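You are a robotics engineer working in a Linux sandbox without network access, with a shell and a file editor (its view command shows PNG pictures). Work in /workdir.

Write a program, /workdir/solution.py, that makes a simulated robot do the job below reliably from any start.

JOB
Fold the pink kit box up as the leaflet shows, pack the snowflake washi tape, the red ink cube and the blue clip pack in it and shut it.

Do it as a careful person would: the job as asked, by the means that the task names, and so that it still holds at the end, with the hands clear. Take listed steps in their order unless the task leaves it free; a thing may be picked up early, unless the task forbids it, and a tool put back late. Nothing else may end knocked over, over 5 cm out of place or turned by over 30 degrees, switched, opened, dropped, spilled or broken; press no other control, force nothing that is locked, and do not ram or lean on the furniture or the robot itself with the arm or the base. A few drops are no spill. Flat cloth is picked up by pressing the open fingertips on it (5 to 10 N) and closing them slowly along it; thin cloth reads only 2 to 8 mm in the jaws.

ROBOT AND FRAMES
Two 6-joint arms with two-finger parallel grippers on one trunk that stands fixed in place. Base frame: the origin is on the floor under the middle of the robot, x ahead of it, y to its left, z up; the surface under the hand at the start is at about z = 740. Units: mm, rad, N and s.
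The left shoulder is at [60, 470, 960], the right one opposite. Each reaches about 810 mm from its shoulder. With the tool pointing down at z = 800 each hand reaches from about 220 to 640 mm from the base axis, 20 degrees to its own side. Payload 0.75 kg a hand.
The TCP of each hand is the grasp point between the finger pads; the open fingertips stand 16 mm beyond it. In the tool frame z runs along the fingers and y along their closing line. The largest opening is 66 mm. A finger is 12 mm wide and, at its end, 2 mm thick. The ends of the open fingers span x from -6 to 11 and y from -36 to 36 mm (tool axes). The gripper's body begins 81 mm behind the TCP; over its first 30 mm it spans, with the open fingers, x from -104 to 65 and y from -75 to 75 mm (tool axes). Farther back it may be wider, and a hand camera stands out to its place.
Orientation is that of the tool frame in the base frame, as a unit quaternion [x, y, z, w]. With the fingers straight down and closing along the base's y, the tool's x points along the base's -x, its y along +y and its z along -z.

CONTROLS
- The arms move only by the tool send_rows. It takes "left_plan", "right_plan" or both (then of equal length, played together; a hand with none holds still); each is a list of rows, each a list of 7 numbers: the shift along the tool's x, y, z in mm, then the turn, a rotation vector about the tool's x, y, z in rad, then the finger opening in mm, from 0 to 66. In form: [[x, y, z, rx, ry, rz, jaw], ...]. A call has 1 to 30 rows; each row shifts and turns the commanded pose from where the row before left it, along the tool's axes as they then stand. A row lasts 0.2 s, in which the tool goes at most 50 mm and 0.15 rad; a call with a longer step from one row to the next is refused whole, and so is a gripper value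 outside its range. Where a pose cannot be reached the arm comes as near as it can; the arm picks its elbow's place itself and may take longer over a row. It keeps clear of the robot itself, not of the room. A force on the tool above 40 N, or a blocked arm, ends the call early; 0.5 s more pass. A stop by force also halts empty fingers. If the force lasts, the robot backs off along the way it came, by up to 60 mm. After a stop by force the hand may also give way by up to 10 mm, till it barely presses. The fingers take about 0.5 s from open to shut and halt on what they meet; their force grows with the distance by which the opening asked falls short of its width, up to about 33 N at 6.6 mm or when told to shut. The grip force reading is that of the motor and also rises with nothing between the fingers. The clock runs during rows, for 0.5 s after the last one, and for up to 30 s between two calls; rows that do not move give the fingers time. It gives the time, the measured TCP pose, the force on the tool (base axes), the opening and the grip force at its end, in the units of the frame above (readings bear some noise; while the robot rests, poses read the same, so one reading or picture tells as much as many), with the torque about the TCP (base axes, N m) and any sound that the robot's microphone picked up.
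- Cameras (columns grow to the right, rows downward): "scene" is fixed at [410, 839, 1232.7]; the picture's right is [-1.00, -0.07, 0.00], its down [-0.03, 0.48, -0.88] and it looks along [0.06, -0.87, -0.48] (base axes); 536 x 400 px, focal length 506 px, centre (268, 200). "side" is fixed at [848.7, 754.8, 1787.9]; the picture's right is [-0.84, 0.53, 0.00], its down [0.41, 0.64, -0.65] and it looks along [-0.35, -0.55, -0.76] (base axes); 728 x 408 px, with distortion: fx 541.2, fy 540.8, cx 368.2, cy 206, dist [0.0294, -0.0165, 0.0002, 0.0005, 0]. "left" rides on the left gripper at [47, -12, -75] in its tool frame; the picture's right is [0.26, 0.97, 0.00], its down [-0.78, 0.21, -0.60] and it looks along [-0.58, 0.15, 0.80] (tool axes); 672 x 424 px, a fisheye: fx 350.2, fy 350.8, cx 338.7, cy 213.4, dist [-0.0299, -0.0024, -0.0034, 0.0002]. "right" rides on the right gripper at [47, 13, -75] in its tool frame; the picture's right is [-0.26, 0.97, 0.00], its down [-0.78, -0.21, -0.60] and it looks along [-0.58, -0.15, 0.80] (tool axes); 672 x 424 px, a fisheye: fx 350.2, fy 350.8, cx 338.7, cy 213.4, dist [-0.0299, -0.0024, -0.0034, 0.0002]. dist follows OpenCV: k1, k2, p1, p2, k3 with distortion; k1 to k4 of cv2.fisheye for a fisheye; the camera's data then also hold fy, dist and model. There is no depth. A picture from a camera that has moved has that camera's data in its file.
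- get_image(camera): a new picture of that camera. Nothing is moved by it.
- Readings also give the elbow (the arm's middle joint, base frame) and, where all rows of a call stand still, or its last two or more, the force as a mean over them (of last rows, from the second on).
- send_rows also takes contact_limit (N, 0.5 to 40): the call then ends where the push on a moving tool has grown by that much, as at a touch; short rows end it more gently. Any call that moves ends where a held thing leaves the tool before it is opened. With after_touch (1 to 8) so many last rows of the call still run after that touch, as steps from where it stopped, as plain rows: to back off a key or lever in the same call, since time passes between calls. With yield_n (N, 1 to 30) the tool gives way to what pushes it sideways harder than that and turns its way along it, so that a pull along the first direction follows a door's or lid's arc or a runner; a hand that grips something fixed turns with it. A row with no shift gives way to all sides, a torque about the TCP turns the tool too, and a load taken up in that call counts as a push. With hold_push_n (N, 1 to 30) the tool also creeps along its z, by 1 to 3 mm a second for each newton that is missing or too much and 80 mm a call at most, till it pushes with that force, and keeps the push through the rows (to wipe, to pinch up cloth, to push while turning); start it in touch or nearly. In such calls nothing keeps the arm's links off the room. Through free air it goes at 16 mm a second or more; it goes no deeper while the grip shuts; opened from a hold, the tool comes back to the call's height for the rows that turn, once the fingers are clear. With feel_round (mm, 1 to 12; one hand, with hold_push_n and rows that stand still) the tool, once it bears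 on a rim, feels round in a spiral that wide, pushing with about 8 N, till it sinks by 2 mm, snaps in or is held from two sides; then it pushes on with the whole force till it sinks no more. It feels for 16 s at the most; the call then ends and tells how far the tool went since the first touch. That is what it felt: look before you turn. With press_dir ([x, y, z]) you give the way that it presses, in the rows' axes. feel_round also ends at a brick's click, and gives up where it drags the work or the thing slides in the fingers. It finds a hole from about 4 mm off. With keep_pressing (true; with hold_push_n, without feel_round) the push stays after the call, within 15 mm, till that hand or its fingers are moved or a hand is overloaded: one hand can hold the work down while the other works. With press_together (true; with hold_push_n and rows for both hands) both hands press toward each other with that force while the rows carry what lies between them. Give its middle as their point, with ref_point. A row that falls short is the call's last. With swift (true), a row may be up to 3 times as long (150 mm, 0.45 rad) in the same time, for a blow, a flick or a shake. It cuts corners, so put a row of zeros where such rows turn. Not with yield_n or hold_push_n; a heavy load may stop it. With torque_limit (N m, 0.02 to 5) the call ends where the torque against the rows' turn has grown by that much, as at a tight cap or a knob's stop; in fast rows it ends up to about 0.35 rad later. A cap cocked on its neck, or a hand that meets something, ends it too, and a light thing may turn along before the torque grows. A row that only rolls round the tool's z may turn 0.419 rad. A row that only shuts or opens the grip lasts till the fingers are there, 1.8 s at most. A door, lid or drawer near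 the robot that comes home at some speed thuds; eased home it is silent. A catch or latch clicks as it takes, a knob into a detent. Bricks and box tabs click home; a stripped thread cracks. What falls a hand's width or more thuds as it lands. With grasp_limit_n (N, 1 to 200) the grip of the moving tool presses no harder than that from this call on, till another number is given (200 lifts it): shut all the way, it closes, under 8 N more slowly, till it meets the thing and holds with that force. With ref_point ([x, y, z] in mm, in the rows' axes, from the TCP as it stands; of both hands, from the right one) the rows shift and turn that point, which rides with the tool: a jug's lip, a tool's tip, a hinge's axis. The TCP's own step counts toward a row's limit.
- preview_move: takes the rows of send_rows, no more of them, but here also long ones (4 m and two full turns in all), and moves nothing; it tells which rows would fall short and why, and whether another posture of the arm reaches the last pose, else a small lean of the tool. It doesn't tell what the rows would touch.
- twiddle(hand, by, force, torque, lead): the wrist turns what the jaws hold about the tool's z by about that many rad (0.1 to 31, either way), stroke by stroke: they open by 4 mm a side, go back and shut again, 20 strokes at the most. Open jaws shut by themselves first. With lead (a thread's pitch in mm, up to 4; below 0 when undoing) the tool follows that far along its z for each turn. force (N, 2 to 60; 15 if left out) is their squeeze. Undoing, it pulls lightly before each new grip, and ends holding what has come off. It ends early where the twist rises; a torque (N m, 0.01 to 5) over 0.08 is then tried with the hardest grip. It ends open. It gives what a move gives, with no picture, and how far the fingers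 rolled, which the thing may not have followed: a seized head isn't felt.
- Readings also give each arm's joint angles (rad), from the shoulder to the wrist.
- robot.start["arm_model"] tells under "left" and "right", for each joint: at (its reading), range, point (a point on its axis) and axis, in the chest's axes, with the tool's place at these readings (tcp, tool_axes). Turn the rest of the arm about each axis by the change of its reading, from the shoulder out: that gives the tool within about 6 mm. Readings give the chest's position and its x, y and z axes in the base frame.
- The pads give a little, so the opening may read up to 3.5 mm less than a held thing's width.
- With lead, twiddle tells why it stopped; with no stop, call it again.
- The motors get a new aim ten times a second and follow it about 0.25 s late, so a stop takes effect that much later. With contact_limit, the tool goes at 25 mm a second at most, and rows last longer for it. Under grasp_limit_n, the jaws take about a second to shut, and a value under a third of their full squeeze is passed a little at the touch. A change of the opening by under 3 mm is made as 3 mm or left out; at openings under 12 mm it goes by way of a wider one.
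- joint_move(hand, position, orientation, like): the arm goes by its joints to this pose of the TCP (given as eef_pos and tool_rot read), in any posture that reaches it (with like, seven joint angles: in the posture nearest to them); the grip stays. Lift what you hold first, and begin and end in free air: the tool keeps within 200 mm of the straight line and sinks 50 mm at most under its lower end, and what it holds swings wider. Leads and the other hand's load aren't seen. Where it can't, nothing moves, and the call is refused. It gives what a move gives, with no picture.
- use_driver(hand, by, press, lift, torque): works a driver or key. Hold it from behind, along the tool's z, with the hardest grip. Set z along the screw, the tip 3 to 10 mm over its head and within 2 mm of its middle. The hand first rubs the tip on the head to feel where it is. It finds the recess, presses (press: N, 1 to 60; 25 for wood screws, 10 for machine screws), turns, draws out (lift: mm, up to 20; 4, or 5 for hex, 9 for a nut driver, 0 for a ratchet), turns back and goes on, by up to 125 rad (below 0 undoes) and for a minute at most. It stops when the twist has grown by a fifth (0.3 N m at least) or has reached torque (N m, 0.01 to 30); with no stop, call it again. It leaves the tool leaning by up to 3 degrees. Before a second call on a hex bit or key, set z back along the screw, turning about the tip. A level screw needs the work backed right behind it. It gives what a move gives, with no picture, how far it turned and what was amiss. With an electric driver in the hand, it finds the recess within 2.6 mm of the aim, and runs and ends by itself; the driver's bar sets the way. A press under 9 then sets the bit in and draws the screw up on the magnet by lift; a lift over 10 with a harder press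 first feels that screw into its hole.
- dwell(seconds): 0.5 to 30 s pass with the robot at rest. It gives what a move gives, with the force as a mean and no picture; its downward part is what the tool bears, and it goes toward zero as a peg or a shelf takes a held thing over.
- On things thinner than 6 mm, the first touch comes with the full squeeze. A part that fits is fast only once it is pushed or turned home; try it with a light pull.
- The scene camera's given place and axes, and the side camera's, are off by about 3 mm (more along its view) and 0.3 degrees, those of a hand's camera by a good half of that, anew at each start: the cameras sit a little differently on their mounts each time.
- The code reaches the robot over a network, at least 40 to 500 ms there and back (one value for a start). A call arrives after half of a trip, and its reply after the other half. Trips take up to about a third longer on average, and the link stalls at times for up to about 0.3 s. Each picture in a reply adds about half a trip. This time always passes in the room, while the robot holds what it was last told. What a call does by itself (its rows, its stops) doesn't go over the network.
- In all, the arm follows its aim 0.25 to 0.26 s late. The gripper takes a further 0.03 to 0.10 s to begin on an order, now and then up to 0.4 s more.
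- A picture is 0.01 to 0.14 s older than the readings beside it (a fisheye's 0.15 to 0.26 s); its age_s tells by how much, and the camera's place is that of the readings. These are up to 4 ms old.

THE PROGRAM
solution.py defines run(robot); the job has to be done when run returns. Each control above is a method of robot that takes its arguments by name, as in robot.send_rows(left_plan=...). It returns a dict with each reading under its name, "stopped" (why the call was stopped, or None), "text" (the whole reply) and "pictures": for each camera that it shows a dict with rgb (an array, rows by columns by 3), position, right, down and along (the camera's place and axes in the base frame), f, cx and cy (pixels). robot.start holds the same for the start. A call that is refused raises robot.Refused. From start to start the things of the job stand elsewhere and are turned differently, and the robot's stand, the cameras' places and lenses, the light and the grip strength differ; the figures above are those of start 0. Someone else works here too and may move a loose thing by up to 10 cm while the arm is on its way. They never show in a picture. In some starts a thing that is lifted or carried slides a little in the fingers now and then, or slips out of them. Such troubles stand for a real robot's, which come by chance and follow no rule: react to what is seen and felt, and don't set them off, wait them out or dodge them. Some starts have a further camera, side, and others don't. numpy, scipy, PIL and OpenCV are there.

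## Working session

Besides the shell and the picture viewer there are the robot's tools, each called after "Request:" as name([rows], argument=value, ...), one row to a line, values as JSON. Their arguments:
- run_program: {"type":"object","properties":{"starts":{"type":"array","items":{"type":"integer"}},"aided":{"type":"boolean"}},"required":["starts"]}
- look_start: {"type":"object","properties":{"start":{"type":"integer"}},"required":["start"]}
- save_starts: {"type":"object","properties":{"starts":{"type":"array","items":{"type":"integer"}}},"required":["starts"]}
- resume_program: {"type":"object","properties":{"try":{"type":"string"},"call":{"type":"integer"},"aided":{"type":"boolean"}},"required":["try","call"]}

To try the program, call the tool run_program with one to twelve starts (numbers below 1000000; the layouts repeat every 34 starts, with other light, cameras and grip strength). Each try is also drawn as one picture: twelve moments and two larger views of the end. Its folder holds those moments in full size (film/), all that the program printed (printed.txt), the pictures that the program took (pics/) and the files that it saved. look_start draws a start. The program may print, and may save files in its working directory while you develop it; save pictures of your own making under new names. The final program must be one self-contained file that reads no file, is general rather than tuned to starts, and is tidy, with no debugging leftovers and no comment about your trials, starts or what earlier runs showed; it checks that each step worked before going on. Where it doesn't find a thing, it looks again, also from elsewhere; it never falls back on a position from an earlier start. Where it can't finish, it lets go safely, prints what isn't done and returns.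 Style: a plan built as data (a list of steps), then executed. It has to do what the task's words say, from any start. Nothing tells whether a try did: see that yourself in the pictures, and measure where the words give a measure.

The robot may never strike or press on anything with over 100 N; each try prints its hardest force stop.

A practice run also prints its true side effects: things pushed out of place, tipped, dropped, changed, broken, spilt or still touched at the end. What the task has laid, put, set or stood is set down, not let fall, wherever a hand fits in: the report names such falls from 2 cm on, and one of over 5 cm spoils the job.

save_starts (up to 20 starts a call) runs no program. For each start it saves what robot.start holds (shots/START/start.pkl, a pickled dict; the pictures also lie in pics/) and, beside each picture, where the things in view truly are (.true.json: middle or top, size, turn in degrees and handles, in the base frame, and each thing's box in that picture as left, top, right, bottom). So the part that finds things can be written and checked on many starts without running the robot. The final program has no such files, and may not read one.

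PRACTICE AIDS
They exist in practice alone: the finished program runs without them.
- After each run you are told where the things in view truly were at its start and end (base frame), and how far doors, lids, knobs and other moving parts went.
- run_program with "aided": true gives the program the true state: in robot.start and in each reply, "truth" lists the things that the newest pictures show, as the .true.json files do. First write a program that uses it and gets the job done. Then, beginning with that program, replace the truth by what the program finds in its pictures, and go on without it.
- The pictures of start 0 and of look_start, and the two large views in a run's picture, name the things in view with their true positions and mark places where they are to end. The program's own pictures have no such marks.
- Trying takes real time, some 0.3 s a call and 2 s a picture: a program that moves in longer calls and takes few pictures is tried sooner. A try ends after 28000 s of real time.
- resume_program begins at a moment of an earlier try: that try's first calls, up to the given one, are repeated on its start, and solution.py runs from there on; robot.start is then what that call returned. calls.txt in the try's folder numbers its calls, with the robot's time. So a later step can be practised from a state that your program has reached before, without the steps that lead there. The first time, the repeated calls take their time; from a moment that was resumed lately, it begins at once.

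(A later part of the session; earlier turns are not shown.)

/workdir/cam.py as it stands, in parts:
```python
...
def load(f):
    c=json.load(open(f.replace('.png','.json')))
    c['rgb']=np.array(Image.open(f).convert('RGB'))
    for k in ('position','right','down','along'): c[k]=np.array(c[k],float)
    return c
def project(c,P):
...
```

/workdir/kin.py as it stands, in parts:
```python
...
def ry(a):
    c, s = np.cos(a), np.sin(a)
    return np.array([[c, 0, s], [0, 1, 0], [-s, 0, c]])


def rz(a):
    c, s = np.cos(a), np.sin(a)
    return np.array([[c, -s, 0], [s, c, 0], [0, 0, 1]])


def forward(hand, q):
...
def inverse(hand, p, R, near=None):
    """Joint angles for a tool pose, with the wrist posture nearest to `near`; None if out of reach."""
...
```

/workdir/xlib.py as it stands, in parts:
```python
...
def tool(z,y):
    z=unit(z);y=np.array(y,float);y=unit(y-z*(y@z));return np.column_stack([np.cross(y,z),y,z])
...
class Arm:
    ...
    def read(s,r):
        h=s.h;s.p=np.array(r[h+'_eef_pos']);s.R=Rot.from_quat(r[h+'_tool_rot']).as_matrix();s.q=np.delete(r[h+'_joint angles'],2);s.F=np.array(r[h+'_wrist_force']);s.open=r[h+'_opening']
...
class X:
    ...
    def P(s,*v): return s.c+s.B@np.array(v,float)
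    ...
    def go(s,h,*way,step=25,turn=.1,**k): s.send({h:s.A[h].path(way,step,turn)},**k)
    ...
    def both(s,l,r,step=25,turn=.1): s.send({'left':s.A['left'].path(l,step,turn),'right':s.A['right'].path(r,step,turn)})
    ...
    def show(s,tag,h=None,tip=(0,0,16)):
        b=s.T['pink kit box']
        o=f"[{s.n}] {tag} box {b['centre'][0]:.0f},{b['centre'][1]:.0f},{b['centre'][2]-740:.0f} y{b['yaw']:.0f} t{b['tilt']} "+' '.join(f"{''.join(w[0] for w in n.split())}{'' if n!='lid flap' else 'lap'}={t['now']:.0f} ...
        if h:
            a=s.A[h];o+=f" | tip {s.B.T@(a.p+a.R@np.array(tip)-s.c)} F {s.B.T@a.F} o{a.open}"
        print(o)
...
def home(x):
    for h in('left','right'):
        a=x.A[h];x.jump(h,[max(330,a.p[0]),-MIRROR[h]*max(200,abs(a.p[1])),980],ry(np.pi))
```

View /workdir/v/a.png

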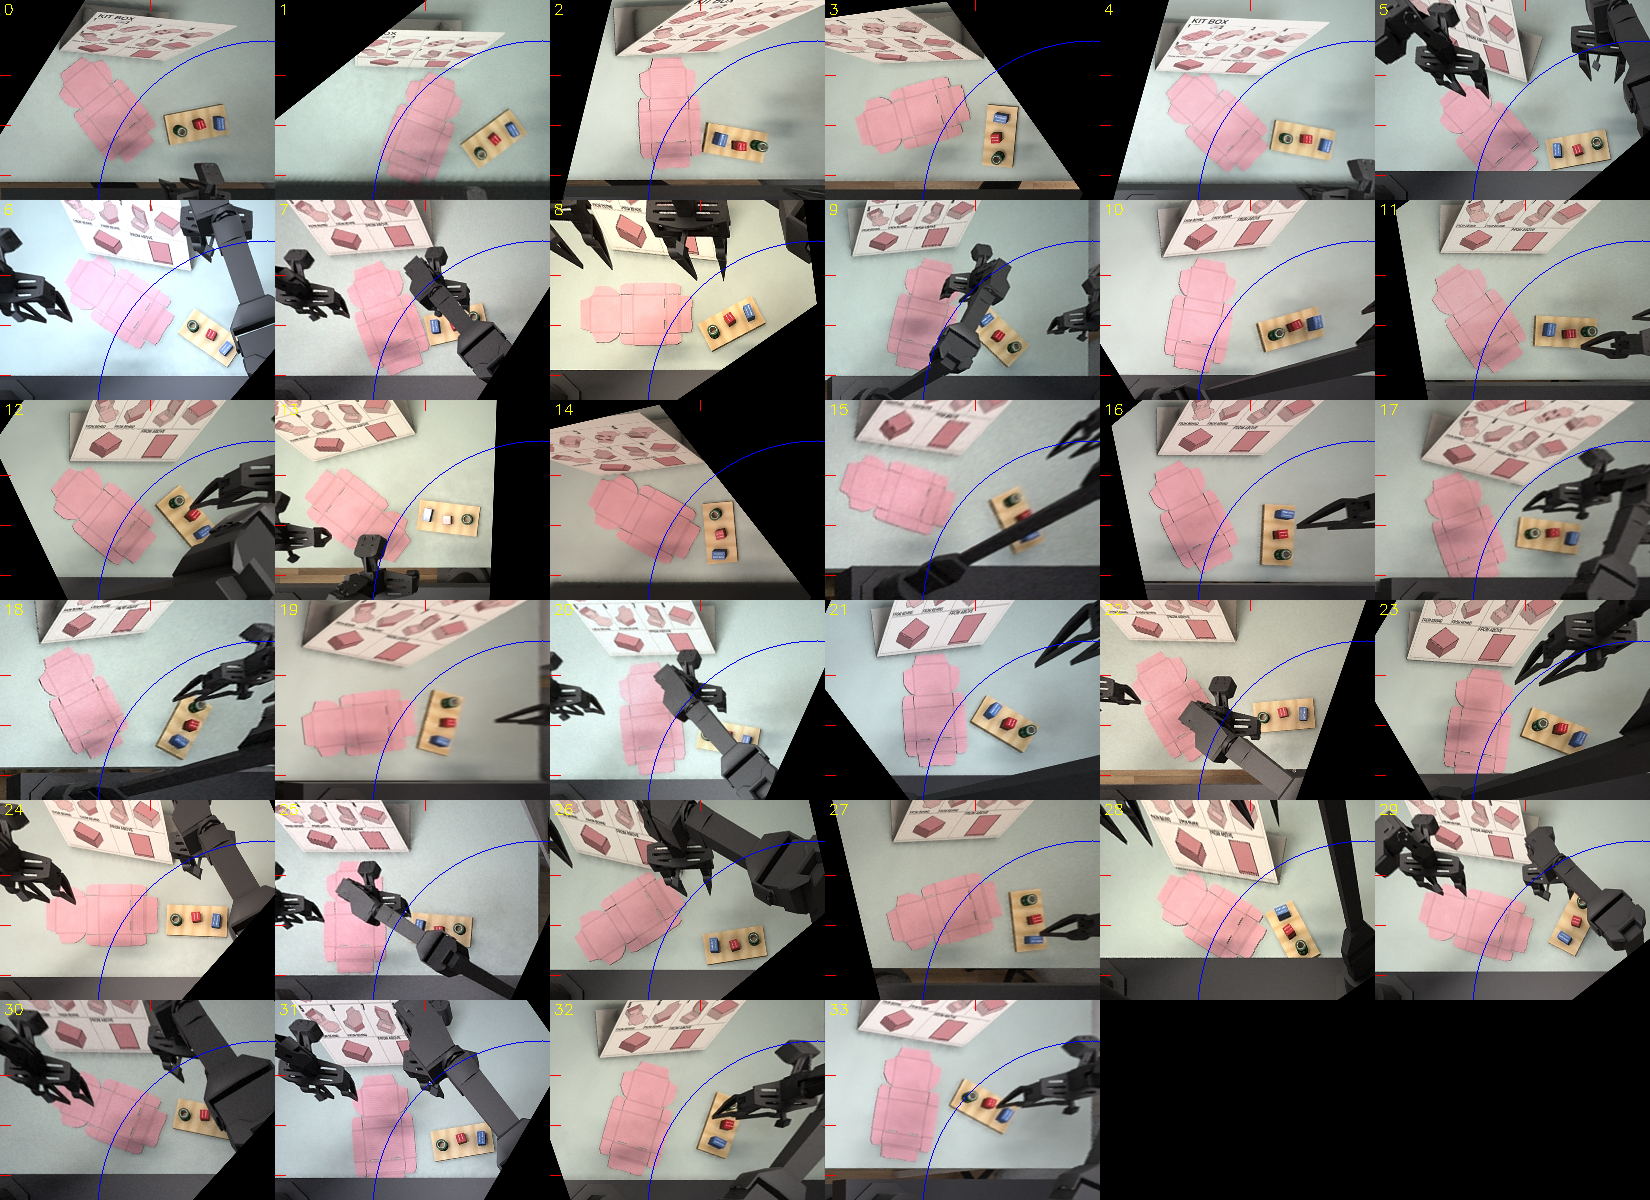

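```bash
cd /workdir
cat > exp6.py <<'E'
def run(robot):
    x=X(robot);rng=np.random.default_rng(1);out=[]
    home(x)
    park={'left':([300,420,980],ry(np.pi)),'right':([300,-420,980],ry(np.pi))}
    x.both([park['left']],[park['right']],step=40)
    for h in('left','right'):
        a=x.A[h];P=[]
        for it in range(20000):
            if len(P)>=22: break
            az=rng.uniform(0,2*np.pi);lean=rng.uniform(0,.75);z=np.array([np.sin(lean)*np.cos(az),np.sin(lean)*np.sin(az),-np.cos(lean)])
            ro=rng.uniform(0,2*np.pi);R=tool(z,[np.cos(ro),np.sin(ro),0])
            al=R@np.array([-.58,0,.8])
            if al[2]>-.55: continue
            look=x.P(rng.uniform(-50,50),rng.uniform(-60,150),0);d=rng.uniform(200,330)
            p=look-al*d-R@np.array([47,0,-75])
            if p[2]<820 or p[0]<270 or p[0]>520 or (p-200*z)[0]>520: continue
            q=inverse(h,p,R)
            if q is None or q[2]<.7 or abs(q[4])<.4 or q[4]>2 or abs(q[3])>1.3 or abs(q[5])>2.8: continue
            P.append(q)
        q0=a.qd
        while P:
            i=int(np.argmin([np.abs(q-q0).max() for q in P]));q=P.pop(i)
            n=int(np.abs(q-q0).max()/.07)+2
            way=[forward(h,q0+(q-q0)*k/n) for k in range(1,n+1)]
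            if min(w[0][2] for w in way)<795 or max(w[0][0] for w in way)>560: continue
            x.go(h,*way,step=40,turn=.13);q0=q
            r=robot.get_image(camera=h);a.read(r)
            out.append(dict(h=h,q=a.q.copy(),p=a.p.copy(),R=a.R.copy(),cq=inverse(h,a.cp,a.cR,a.q),pic=r['pictures'][h]))
        q=inverse(h,np.array(park[h][0],float),park[h][1]);n=int(np.abs(q-q0).max()/.07)+2
        x.go(h,*[forward(h,q0+(q-q0)*k/n) for k in range(1,n+1)],step=40,turn=.13)
    x.show('end');print(len(out))
    pickle.dump(out,open('looks.pkl','wb'))
E
cat kin.py xlib.py exp6.py > solution.py
```

```text
(no output)
```

Request:
run_program(starts=[1,6,27], aided=true)

```text
start 1: the program crashed; ended at 8 s after 5 calls; force stops 0; side effects: none; picture: runs/015_start1/film.png
truly, at the start (base frame, mm): pink kit box middle [335.0, 33.0, 741.0], turned -111.0 degrees; snowflake washi tape middle [296.0, -212.0, 757.0], turned 57.0 degrees; pink kit box inside top [337.0, 32.0, 743.0], turned -111.0 degrees; red ink cube middle [353.0, -267.0, 757.0], turned -135.0 degrees; blue clip pack middle [390.0, -336.0, 757.0], turned -149.0 degrees; pink kit box right side middle [300.0, -61.0, 741.0], turned to -0.0 degrees (shut 90.0, open 0.0); pink kit box right front ear middle [213.0, -28.0, 741.0], turned to -0.0 degrees (shut 90.0, open 0.0); pink kit box front wall middle [251.0, 65.0, 741.0], turned to -0.0 degrees (shut 90.0, open 0.0); pink kit box wall top middle [226.0, 75.0, 741.0], turned to -0.0 degrees (shut 90.0, open 0.0); pink kit box right back ear middle [383.0, -93.0, 741.0], turned to 0.0 degrees (shut 90.0, open 0.0); pink kit box inner wall middle [201.0, 84.0, 741.0], turned to 0.0 degrees (shut 90.0, open 0.0);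 pink kit box back wall middle [420.0, 0.0, 741.0], turned to -0.0 degrees (shut 90.0, open 0.0); pink kit box left side middle [371.0, 126.0, 741.0], turned to -0.0 degrees (shut 90.0, open 0.0); pink kit box left front ear middle [285.0, 159.0, 741.0], turned to -0.0 degrees (shut 90.0, open 0.0); pink kit box left back ear middle [455.0, 94.0, 741.0], turned to 0.0 degrees (shut 90.0, open 0.0); pink kit box right lid wing middle [470.0, -115.0, 741.0], turned to 0.0 degrees (shut 90.0, open 0.0)
truly, at the end (base frame, mm): pink kit box middle [335.0, 33.0, 741.0], turned -111.0 degrees; snowflake washi tape middle [296.0, -212.0, 757.0], turned 57.0 degrees; pink kit box inside top [337.0, 32.0, 743.0], turned -111.0 degrees; red ink cube middle [353.0, -267.0, 757.0], turned -135.0 degrees; blue clip pack middle [390.0, -336.0, 757.0], turned -149.0 degrees; pink kit box left side middle [371.0, 126.0, 741.0], turned to -0.0 degrees (shut 90.0, open 0.0); pink kit box left front ear middle [285.0, 159.0, 741.0], turned to -0.0 degrees (shut 90.0, open 0.0); pink kit box front wall middle [251.0, 65.0, 741.0], turned to -0.0 degrees (shut 90.0, open 0.0); pink kit box wall top middle [226.0, 75.0, 741.0], turned to -0.0 degrees (shut 90.0, open 0.0); pink kit box left back ear middle [455.0, 94.0, 741.0], turned to 0.0 degrees (shut 90.0, open 0.0); pink kit box inner wall middle [201.0, 84.0, 741.0], turned to 0.0 degrees (shut 90.0, open 0.0); pink kit box back wall middle [420.0, 0.0, 741.0], turned to -0.0 degrees (shut 90.0, open 0.0); pink kit box right side middle [300.0, -61.0, 741.0], turned to -0.0 degrees (shut 90.0, open 0.0); pink kit box right front ear middle [213.0, -28.0, 741.0], turned to -0.0 degrees (shut 90.0, open 0.0); pink kit box right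 back ear middle [383.0, -93.0, 741.0], turned to 0.0 degrees (shut 90.0, open 0.0); pink kit box left lid wing middle [534.0, 52.0, 741.0], turned to 0.0 degrees (shut 90.0, open 0.0)
truly, parts that move: pink kit box right side turns from 90 (shut) to 0 (open) degrees: -0 at the start, -0 to -0 on the way, -0 at the end; pink kit box right front ear turns from 90 (shut) to 0 (open) degrees: -0 at the start, -0 to -0 on the way, -0 at the end; pink kit box front wall turns from 90 (shut) to 0 (open) degrees: -0 at the start, -0 to -0 on the way, -0 at the end; pink kit box wall top turns from 90 (shut) to 0 (open) degrees: -0 at the start, -0 to -0 on the way, -0 at the end; pink kit box right back ear turns from 90 (shut) to 0 (open) degrees: 0 at the start, 0 to 0 on the way, 0 at the end; pink kit box inner wall turns from 90 (shut) to 0 (open) degrees: 0 at the start, 0 to 0 on the way, 0 at the end; pink kit box back wall turns from 90 (shut) to 0 (open) degrees: -0 at the start, -0 to -0 on the way, -0 at the end; pink kit box left side turns from 90 (shut) to 0 (open) degrees: -0 at the start, -0 to -0 on the way, -0 at the end
Traceback (most recent call last):
  File "solution.py", line 211, in run
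    r=robot.get_image(camera=h);a.read(r)
                                ~~~~~~^^^
  File "solution.py", line 80, in read
    h=s.h;s.p=np.array(r[h+'_eef_pos']);s.R=Rot.from_quat(r[h+'_tool_rot']).as_matrix();s.q=np.delete(r[h+'_joint angles'],2);s.F=np.array(r[h+'_wrist_force']);s.open=r[h+'_opening']
                       ~^^^^^^^^^^^^^^
KeyError: 'left_eef_pos'

start 6: the program crashed; ended at 7 s after 5 calls; force stops 0; side effects: none; picture: runs/015_start6/film.png
truly, at the start (base frame, mm): pink kit box middle [466.0, 82.0, 741.0], turned -33.0 degrees; snowflake washi tape middle [387.0, -174.0, 757.0], turned -14.0 degrees; pink kit box inside top [467.0, 84.0, 743.0], turned -33.0 degrees; red ink cube middle [353.0, -246.0, 757.0], turned 154.0 degrees; blue clip pack middle [299.0, -304.0, 757.0], turned 140.0 degrees; pink kit box left front ear middle [332.0, 59.0, 741.0], turned to -0.0 degrees (shut 90.0, open 0.0); goods board middle [347.0, -242.0, 744.0], turned 146.0 degrees; pink kit box left side middle [382.0, 137.0, 741.0], turned to -0.0 degrees (shut 90.0, open 0.0); pink kit box wall top middle [403.0, -16.0, 741.0], turned to -0.0 degrees (shut 90.0, open 0.0); pink kit box front wall middle [417.0, 7.0, 741.0], turned to -0.0 degrees (shut 90.0, open 0.0); pink kit box inner wall middle [388.0, -38.0, 741.0], turned to 0.0 degrees (shut 90.0, open 0.0); pink kit box left back ear middle [431.0, 212.0, 741.0], turned to 0.0 degrees (shut 90.0, open 0.0); pink kit box back wall middle [515.0, 158.0, 741.0], turned to -0.0 degrees (shut 90.0, open 0.0); pink kit box right front ear middle [500.0, -49.0, 741.0], turned to -0.0 degrees (shut 90.0, open 0.0); pink kit box right side middle [550.0, 28.0, 741.0], turned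 to -0.0 degrees (shut 90.0, open 0.0); pink kit box left lid wing middle [488.0, 281.0, 741.0], turned to 0.0 degrees (shut 90.0, open 0.0)
truly, at the end (base frame, mm): pink kit box middle [466.0, 82.0, 741.0], turned -33.0 degrees; snowflake washi tape middle [387.0, -174.0, 757.0], turned -14.0 degrees; pink kit box inside top [467.0, 84.0, 743.0], turned -33.0 degrees; red ink cube middle [353.0, -246.0, 757.0], turned 154.0 degrees; blue clip pack middle [299.0, -304.0, 757.0], turned 140.0 degrees; pink kit box left side middle [382.0, 137.0, 741.0], turned to -0.0 degrees (shut 90.0, open 0.0); pink kit box left back ear middle [431.0, 212.0, 741.0], turned to 0.0 degrees (shut 90.0, open 0.0); pink kit box left front ear middle [332.0, 59.0, 741.0], turned to -0.0 degrees (shut 90.0, open 0.0); pink kit box left lid wing middle [488.0, 281.0, 741.0], turned to 0.0 degrees (shut 90.0, open 0.0); pink kit box back wall middle [515.0, 158.0, 741.0], turned to -0.0 degrees (shut 90.0, open 0.0); pink kit box lid middle [561.0, 230.0, 741.0], turned to -0.0 degrees (shut 90.0, open 0.0); pink kit box front wall middle [417.0, 7.0, 741.0], turned to -0.0 degrees (shut 90.0, open 0.0); pink kit box wall top middle [403.0, -16.0, 741.0], turned to -0.0 degrees (shut 90.0, open 0.0); goods board middle [347.0, -242.0, 744.0], turned 146.0 degrees; pink kit box inner wall middle [388.0, -38.0, 741.0], turned to 0.0 degrees (shut 90.0, open 0.0); pink kit box lid flap middle [605.0, 297.0, 741.0], turned to 0.0 degrees (shut 90.0, open 0.0)
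truly, parts that move: pink kit box left front ear turns from 90 (shut) to 0 (open) degrees: -0 at the start, -0 to -0 on the way, -0 at the end; pink kit box left side turns from 90 (shut) to 0 (open) degrees: -0 at the start, -0 to -0 on the way, -0 at the end; pink kit box wall top turns from 90 (shut) to 0 (open) degrees: -0 at the start, -0 to -0 on the way, -0 at the end; pink kit box front wall turns from 90 (shut) to 0 (open) degrees: -0 at the start, -0 to -0 on the way, -0 at the end; pink kit box inner wall turns from 90 (shut) to 0 (open) degrees: 0 at the start, 0 to 0 on the way, 0 at the end; pink kit box left back ear turns from 90 (shut) to 0 (open) degrees: 0 at the start, 0 to 0 on the way, 0 at the end; pink kit box back wall turns from 90 (shut) to 0 (open) degrees: -0 at the start, -0 to -0 on the way, -0 at the end; pink kit box right front ear turns from 90 (shut) to 0 (open) degrees: -0 at the start, -0 to -0 on the way, -0 at the end
Traceback (most recent call last):
  File "solution.py", line 211, in run
    r=robot.get_image(camera=h);a.read(r)
                                ~~~~~~^^^
  File "solution.py", line 80, in read
    h=s.h;s.p=np.array(r[h+'_eef_pos']);s.R=Rot.from_quat(r[h+'_tool_rot']).as_matrix();s.q=np.delete(r[h+'_joint angles'],2);s.F=np.array(r[h+'_wrist_force']);s.open=r[h+'_opening']
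                       ~^^^^^^^^^^^^^^
KeyError: 'left_eef_pos'

start 27: the program crashed; ended at 7 s after 5 calls; force stops 0; side effects: none; picture: runs/015_start27/film.png
truly, at the start (base frame, mm): pink kit box middle [465.0, 80.0, 741.0], turned 15.0 degrees; snowflake washi tape middle [496.0, -184.0, 757.0], turned -63.0 degrees; pink kit box inside top [464.0, 82.0, 743.0], turned 15.0 degrees; red ink cube middle [420.0, -205.0, 757.0], turned 105.0 degrees; blue clip pack middle [341.0, -202.0, 757.0], turned 91.0 degrees; pink kit box left back ear middle [345.0, 140.0, 741.0], turned to 0.0 degrees (shut 90.0, open 0.0); pink kit box left side middle [368.0, 54.0, 741.0], turned to -0.0 degrees (shut 90.0, open 0.0); pink kit box left lid wing middle [332.0, 228.0, 741.0], turned to 0.0 degrees (shut 90.0, open 0.0); pink kit box back wall middle [441.0, 167.0, 741.0], turned to -0.0 degrees (shut 90.0, open 0.0); goods board middle [419.0, -198.0, 744.0], turned 97.0 degrees; pink kit box lid middle [419.0, 249.0, 741.0], turned to -0.0 degrees (shut 90.0, open 0.0); pink kit box left front ear middle [393.0, -35.0, 741.0], turned to -0.0 degrees (shut 90.0, open 0.0); pink kit box front wall middle [489.0, -7.0, 741.0], turned to -0.0 degrees (shut 90.0, open 0.0); pink kit box right back ear middle [538.0, 193.0, 741.0], turned to 0.0 degrees (shut 90.0, open 0.0); pink kit box lid flap middle [398.0, 327.0, 741.0], turned to 0.0 degrees (shut 90.0, open 0.0); pink kit box wall top middle [496.0, -33.0, 741.0], turned to -0.0 degrees (shut 90.0, open 0.0)
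truly, at the end (base frame, mm): pink kit box middle [465.0, 80.0, 741.0], turned 15.0 degrees; snowflake washi tape middle [496.0, -184.0, 757.0], turned -63.0 degrees; pink kit box inside top [464.0, 82.0, 743.0], turned 15.0 degrees; red ink cube middle [420.0, -205.0, 757.0], turned 105.0 degrees; blue clip pack middle [341.0, -202.0, 757.0], turned 91.0 degrees; pink kit box left lid wing middle [332.0, 228.0, 741.0], turned to 0.0 degrees (shut 90.0, open 0.0); pink kit box lid middle [419.0, 249.0, 741.0], turned to -0.0 degrees (shut 90.0, open 0.0); pink kit box lid flap middle [398.0, 327.0, 741.0], turned to 0.0 degrees (shut 90.0, open 0.0); pink kit box left back ear middle [345.0, 140.0, 741.0], turned to 0.0 degrees (shut 90.0, open 0.0); pink kit box back wall middle [441.0, 167.0, 741.0], turned to -0.0 degrees (shut 90.0, open 0.0); pink kit box right lid wing middle [504.0, 276.0, 741.0], turned to 0.0 degrees (shut 90.0, open 0.0); pink kit box right back ear middle [538.0, 193.0, 741.0], turned to 0.0 degrees (shut 90.0, open 0.0); pink kit box left side middle [368.0, 54.0, 741.0], turned to -0.0 degrees (shut 90.0, open 0.0); pink kit box right side middle [562.0, 106.0, 741.0], turned to -0.0 degrees (shut 90.0, open 0.0); pink kit box left front ear middle [393.0, -35.0, 741.0], turned to -0.0 degrees (shut 90.0, open 0.0); pink kit box front wall middle [489.0, -7.0, 741.0], turned to -0.0 degrees (shut 90.0, open 0.0)
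truly, parts that move: pink kit box left back ear turns from 90 (shut) to 0 (open) degrees: 0 at the start, 0 to 0 on the way, 0 at the end; pink kit box left side turns from 90 (shut) to 0 (open) degrees: -0 at the start, -0 to -0 on the way, -0 at the end; pink kit box left lid wing turns from 90 (shut) to 0 (open) degrees: 0 at the start, 0 to 0 on the way, 0 at the end; pink kit box back wall turns from 90 (shut) to 0 (open) degrees: -0 at the start, -0 to -0 on the way, -0 at the end; pink kit box lid turns from 90 (shut) to 0 (open) degrees: -0 at the start, -0 to -0 on the way, -0 at the end; pink kit box left front ear turns from 90 (shut) to 0 (open) degrees: -0 at the start, -0 to -0 on the way, -0 at the end; pink kit box front wall turns from 90 (shut) to 0 (open) degrees: -0 at the start, -0 to -0 on the way, -0 at the end; pink kit box right back ear turns from 90 (shut) to 0 (open) degrees: 0 at the start, 0 to 0 on the way, 0 at the end
Traceback (most recent call last):
  File "solution.py", line 211, in run
    r=robot.get_image(camera=h);a.read(r)
                                ~~~~~~^^^
  File "solution.py", line 80, in read
    h=s.h;s.p=np.array(r[h+'_eef_pos']);s.R=Rot.from_quat(r[h+'_tool_rot']).as_matrix();s.q=np.delete(r[h+'_joint angles'],2);s.F=np.array(r[h+'_wrist_force']);s.open=r[h+'_opening']
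                       ~^^^^^^^^^^^^^^
KeyError: 'left_eef_pos'
```

```bash
cd /workdir; sed -i 's/r=robot.get_image(camera=h);a.read(r)/r=robot.get_image(camera=h)/' exp6.py; cat kin.py xlib.py exp6.py > solution.py
```

```text
(no output)
```

Request:
run_program(starts=[6], aided=true)

```text
start 6: the program ran to its end; ended at 144 s after 96 calls; force stops 0; side effects: none; picture: runs/016_start6/film.png
truly, at the start (base frame, mm): pink kit box middle [466.0, 82.0, 741.0], turned -33.0 degrees; snowflake washi tape middle [387.0, -174.0, 757.0], turned -14.0 degrees; pink kit box inside top [467.0, 84.0, 743.0], turned -33.0 degrees; red ink cube middle [353.0, -246.0, 757.0], turned 154.0 degrees; blue clip pack middle [299.0, -304.0, 757.0], turned 140.0 degrees; pink kit box left front ear middle [332.0, 59.0, 741.0], turned to -0.0 degrees (shut 90.0, open 0.0); goods board middle [347.0, -242.0, 744.0], turned 146.0 degrees; pink kit box left side middle [382.0, 137.0, 741.0], turned to -0.0 degrees (shut 90.0, open 0.0); pink kit box wall top middle [403.0, -16.0, 741.0], turned to -0.0 degrees (shut 90.0, open 0.0); pink kit box front wall middle [417.0, 7.0, 741.0], turned to -0.0 degrees (shut 90.0, open 0.0); pink kit box inner wall middle [388.0, -38.0, 741.0], turned to 0.0 degrees (shut 90.0, open 0.0); pink kit box left back ear middle [431.0, 212.0, 741.0], turned to 0.0 degrees (shut 90.0, open 0.0); pink kit box back wall middle [515.0, 158.0, 741.0], turned to -0.0 degrees (shut 90.0, open 0.0); pink kit box right front ear middle [500.0, -49.0, 741.0], turned to -0.0 degrees (shut 90.0, open 0.0); pink kit box right side middle [550.0, 28.0, 741.0], turned to -0.0 degrees (shut 90.0, open 0.0); pink kit box left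 lid wing middle [488.0, 281.0, 741.0], turned to 0.0 degrees (shut 90.0, open 0.0)
truly, at the end (base frame, mm): pink kit box middle [466.0, 82.0, 741.0], turned -33.0 degrees; snowflake washi tape middle [387.0, -174.0, 757.0], turned -14.0 degrees; pink kit box inside top [467.0, 84.0, 743.0], turned -33.0 degrees; red ink cube middle [353.0, -246.0, 757.0], turned 154.0 degrees; blue clip pack middle [299.0, -304.0, 757.0], turned 140.0 degrees; goods board middle [347.0, -242.0, 744.0], turned 146.0 degrees; pink kit box left lid wing middle [488.0, 281.0, 741.0], turned to 0.0 degrees (shut 90.0, open 0.0); pink kit box left back ear middle [431.0, 212.0, 741.0], turned to 0.0 degrees (shut 90.0, open 0.0); pink kit box left side middle [382.0, 137.0, 741.0], turned to -0.0 degrees (shut 90.0, open 0.0); pink kit box lid middle [561.0, 230.0, 741.0], turned to -0.0 degrees (shut 90.0, open 0.0); pink kit box lid flap middle [605.0, 297.0, 741.0], turned to 0.0 degrees (shut 90.0, open 0.0); pink kit box back wall middle [515.0, 158.0, 741.0], turned to -0.0 degrees (shut 90.0, open 0.0); pink kit box left front ear middle [332.0, 59.0, 741.0], turned to -0.0 degrees (shut 90.0, open 0.0)
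truly, parts that move: pink kit box left front ear turns from 90 (shut) to 0 (open) degrees: -0 at the start, -0 to -0 on the way, -0 at the end; pink kit box left side turns from 90 (shut) to 0 (open) degrees: -0 at the start, -0 to -0 on the way, -0 at the end; pink kit box wall top turns from 90 (shut) to 0 (open) degrees: -0 at the start, -0 to -0 on the way, -0 at the end; pink kit box front wall turns from 90 (shut) to 0 (open) degrees: -0 at the start, -0 to -0 on the way, -0 at the end; pink kit box inner wall turns from 90 (shut) to 0 (open) degrees: 0 at the start, 0 to 0 on the way, 0 at the end; pink kit box left back ear turns from 90 (shut) to 0 (open) degrees: 0 at the start, 0 to 0 on the way, 0 at the end; pink kit box back wall turns from 90 (shut) to 0 (open) degrees: -0 at the start, -0 to -0 on the way, -0 at the end; pink kit box right front ear turns from 90 (shut) to 0 (open) degrees: -0 at the start, -0 to -0 on the way, -0 at the end
[52] end box 466,82,1 y-33 t0 
44
```

```bash
cd /workdir; cat > model.py <<'E'
CARD = 3.0
TABLE = 740.0


def mirrored(points):
    return [(-x, y) for x, y in points]


def symmetric(half):
    return half + mirrored(half)[::-1]


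def both_sides(name, parent, hinge, outward, outline):
    own = lambda side, text: text if text in ("base", "lid") else f"{side} {text}"
    return {own("right", name): (own("right", parent), hinge, outward, outline),
            own("left", name): (own("left", parent), mirrored([hinge])[0], mirrored([outward])[0],
                                mirrored(outline)[::-1])}


# The flat blank, x to the box's right and y toward its lid: parent, a point of the crease, the way from the
# crease out over the panel, and the outline, counter-clockwise.
PANELS = {
    "base": (None, (0, 0), (0, 1), symmetric([(76.5, -66.5), (76.5, 66.5)])),
    **both_sides("side", "base", (76.5, 0), (1, 0), [(76.5, -63.2), (124, -63.2), (124, 63.2), (76.5, 63.2)]),
    **both_sides("front ear", "side", (100, -63.2), (0, -1),
                 [(79, -123.5), (112, -123.5), (122, -100), (122, -63.2), (79, -63.2)]),
    **both_sides("back ear", "side", (100, 63.2), (0, 1),
                 [(79, 63.2), (122, 63.2), (122, 97), (111, 118.5), (79, 118.5)]),
    "front wall": ("base", (0, -66.5), (0, -1), symmetric([(76.5, -113.6), (76.5, -66.5)])),
    "wall top": ("front wall", (0, -113.6), (0, -1), symmetric([(73, -120.3), (73, -113.6)])),
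    "inner wall": ("wall top", (0, -120.3), (0, -1), symmetric([(71, -164.5), (73, -120.3)])),
    "back wall": ("base", (0, 66.5), (0, 1), symmetric([(76.5, 66.5), (76.5, 113.4)])),
    "lid": ("back wall", (0, 113.4), (0, 1), symmetric([(72, 113.4), (72, 236.2)])),
    **both_sides("lid wing", "lid", (72, 175), (1, 0),
                 [(72, 120), (87, 124), (100, 133), (109, 146), (112, 162), (112, 215), (72, 231)]),
    "lid flap": ("lid", (0, 236.2), (0, 1), symmetric([(66, 236.2), (56, 276)])),
}
E
cat > t1.py <<'E'
import pickle,numpy as np,cv2
from cam import *
from kin import *
from model import *
L=pickle.load(open('runs/016_start6/looks.pkl','rb'))
print(L[0]['pic'].keys())
ims=[]
for i in (1,8,15,25,33,40):
    c=L[i]['pic']
    for k in ('position','right','down','along'): c[k]=np.array(c[k],float)
    im=c['rgb'].copy()
    for n,(pa,h,o,ol) in PANELS.items():
        P=np.array(ol+ol[:1],float);P=np.concatenate([np.linspace(a,b,8) for a,b in zip(P[:-1],P[1:])])
        P=np.c_[P,np.full(len(P),3)]@rz(np.radians(-33)).T+[466,82,740]
        cv2.polylines(im,[(project(c,P)*8).astype(np.int32)],False,(0,0,255),1,cv2.LINE_AA,3)
    ims.append(im)
Image.fromarray(np.vstack([np.hstack(ims[i*2:i*2+2]) for i in range(3)])).save('v/a.png')
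E
python t1.py
```

```text
dict_keys(['position', 'right', 'down', 'along', 'f', 'cx', 'cy', 'fy', 'dist', 'model', 'age_s', 'rgb'])
```

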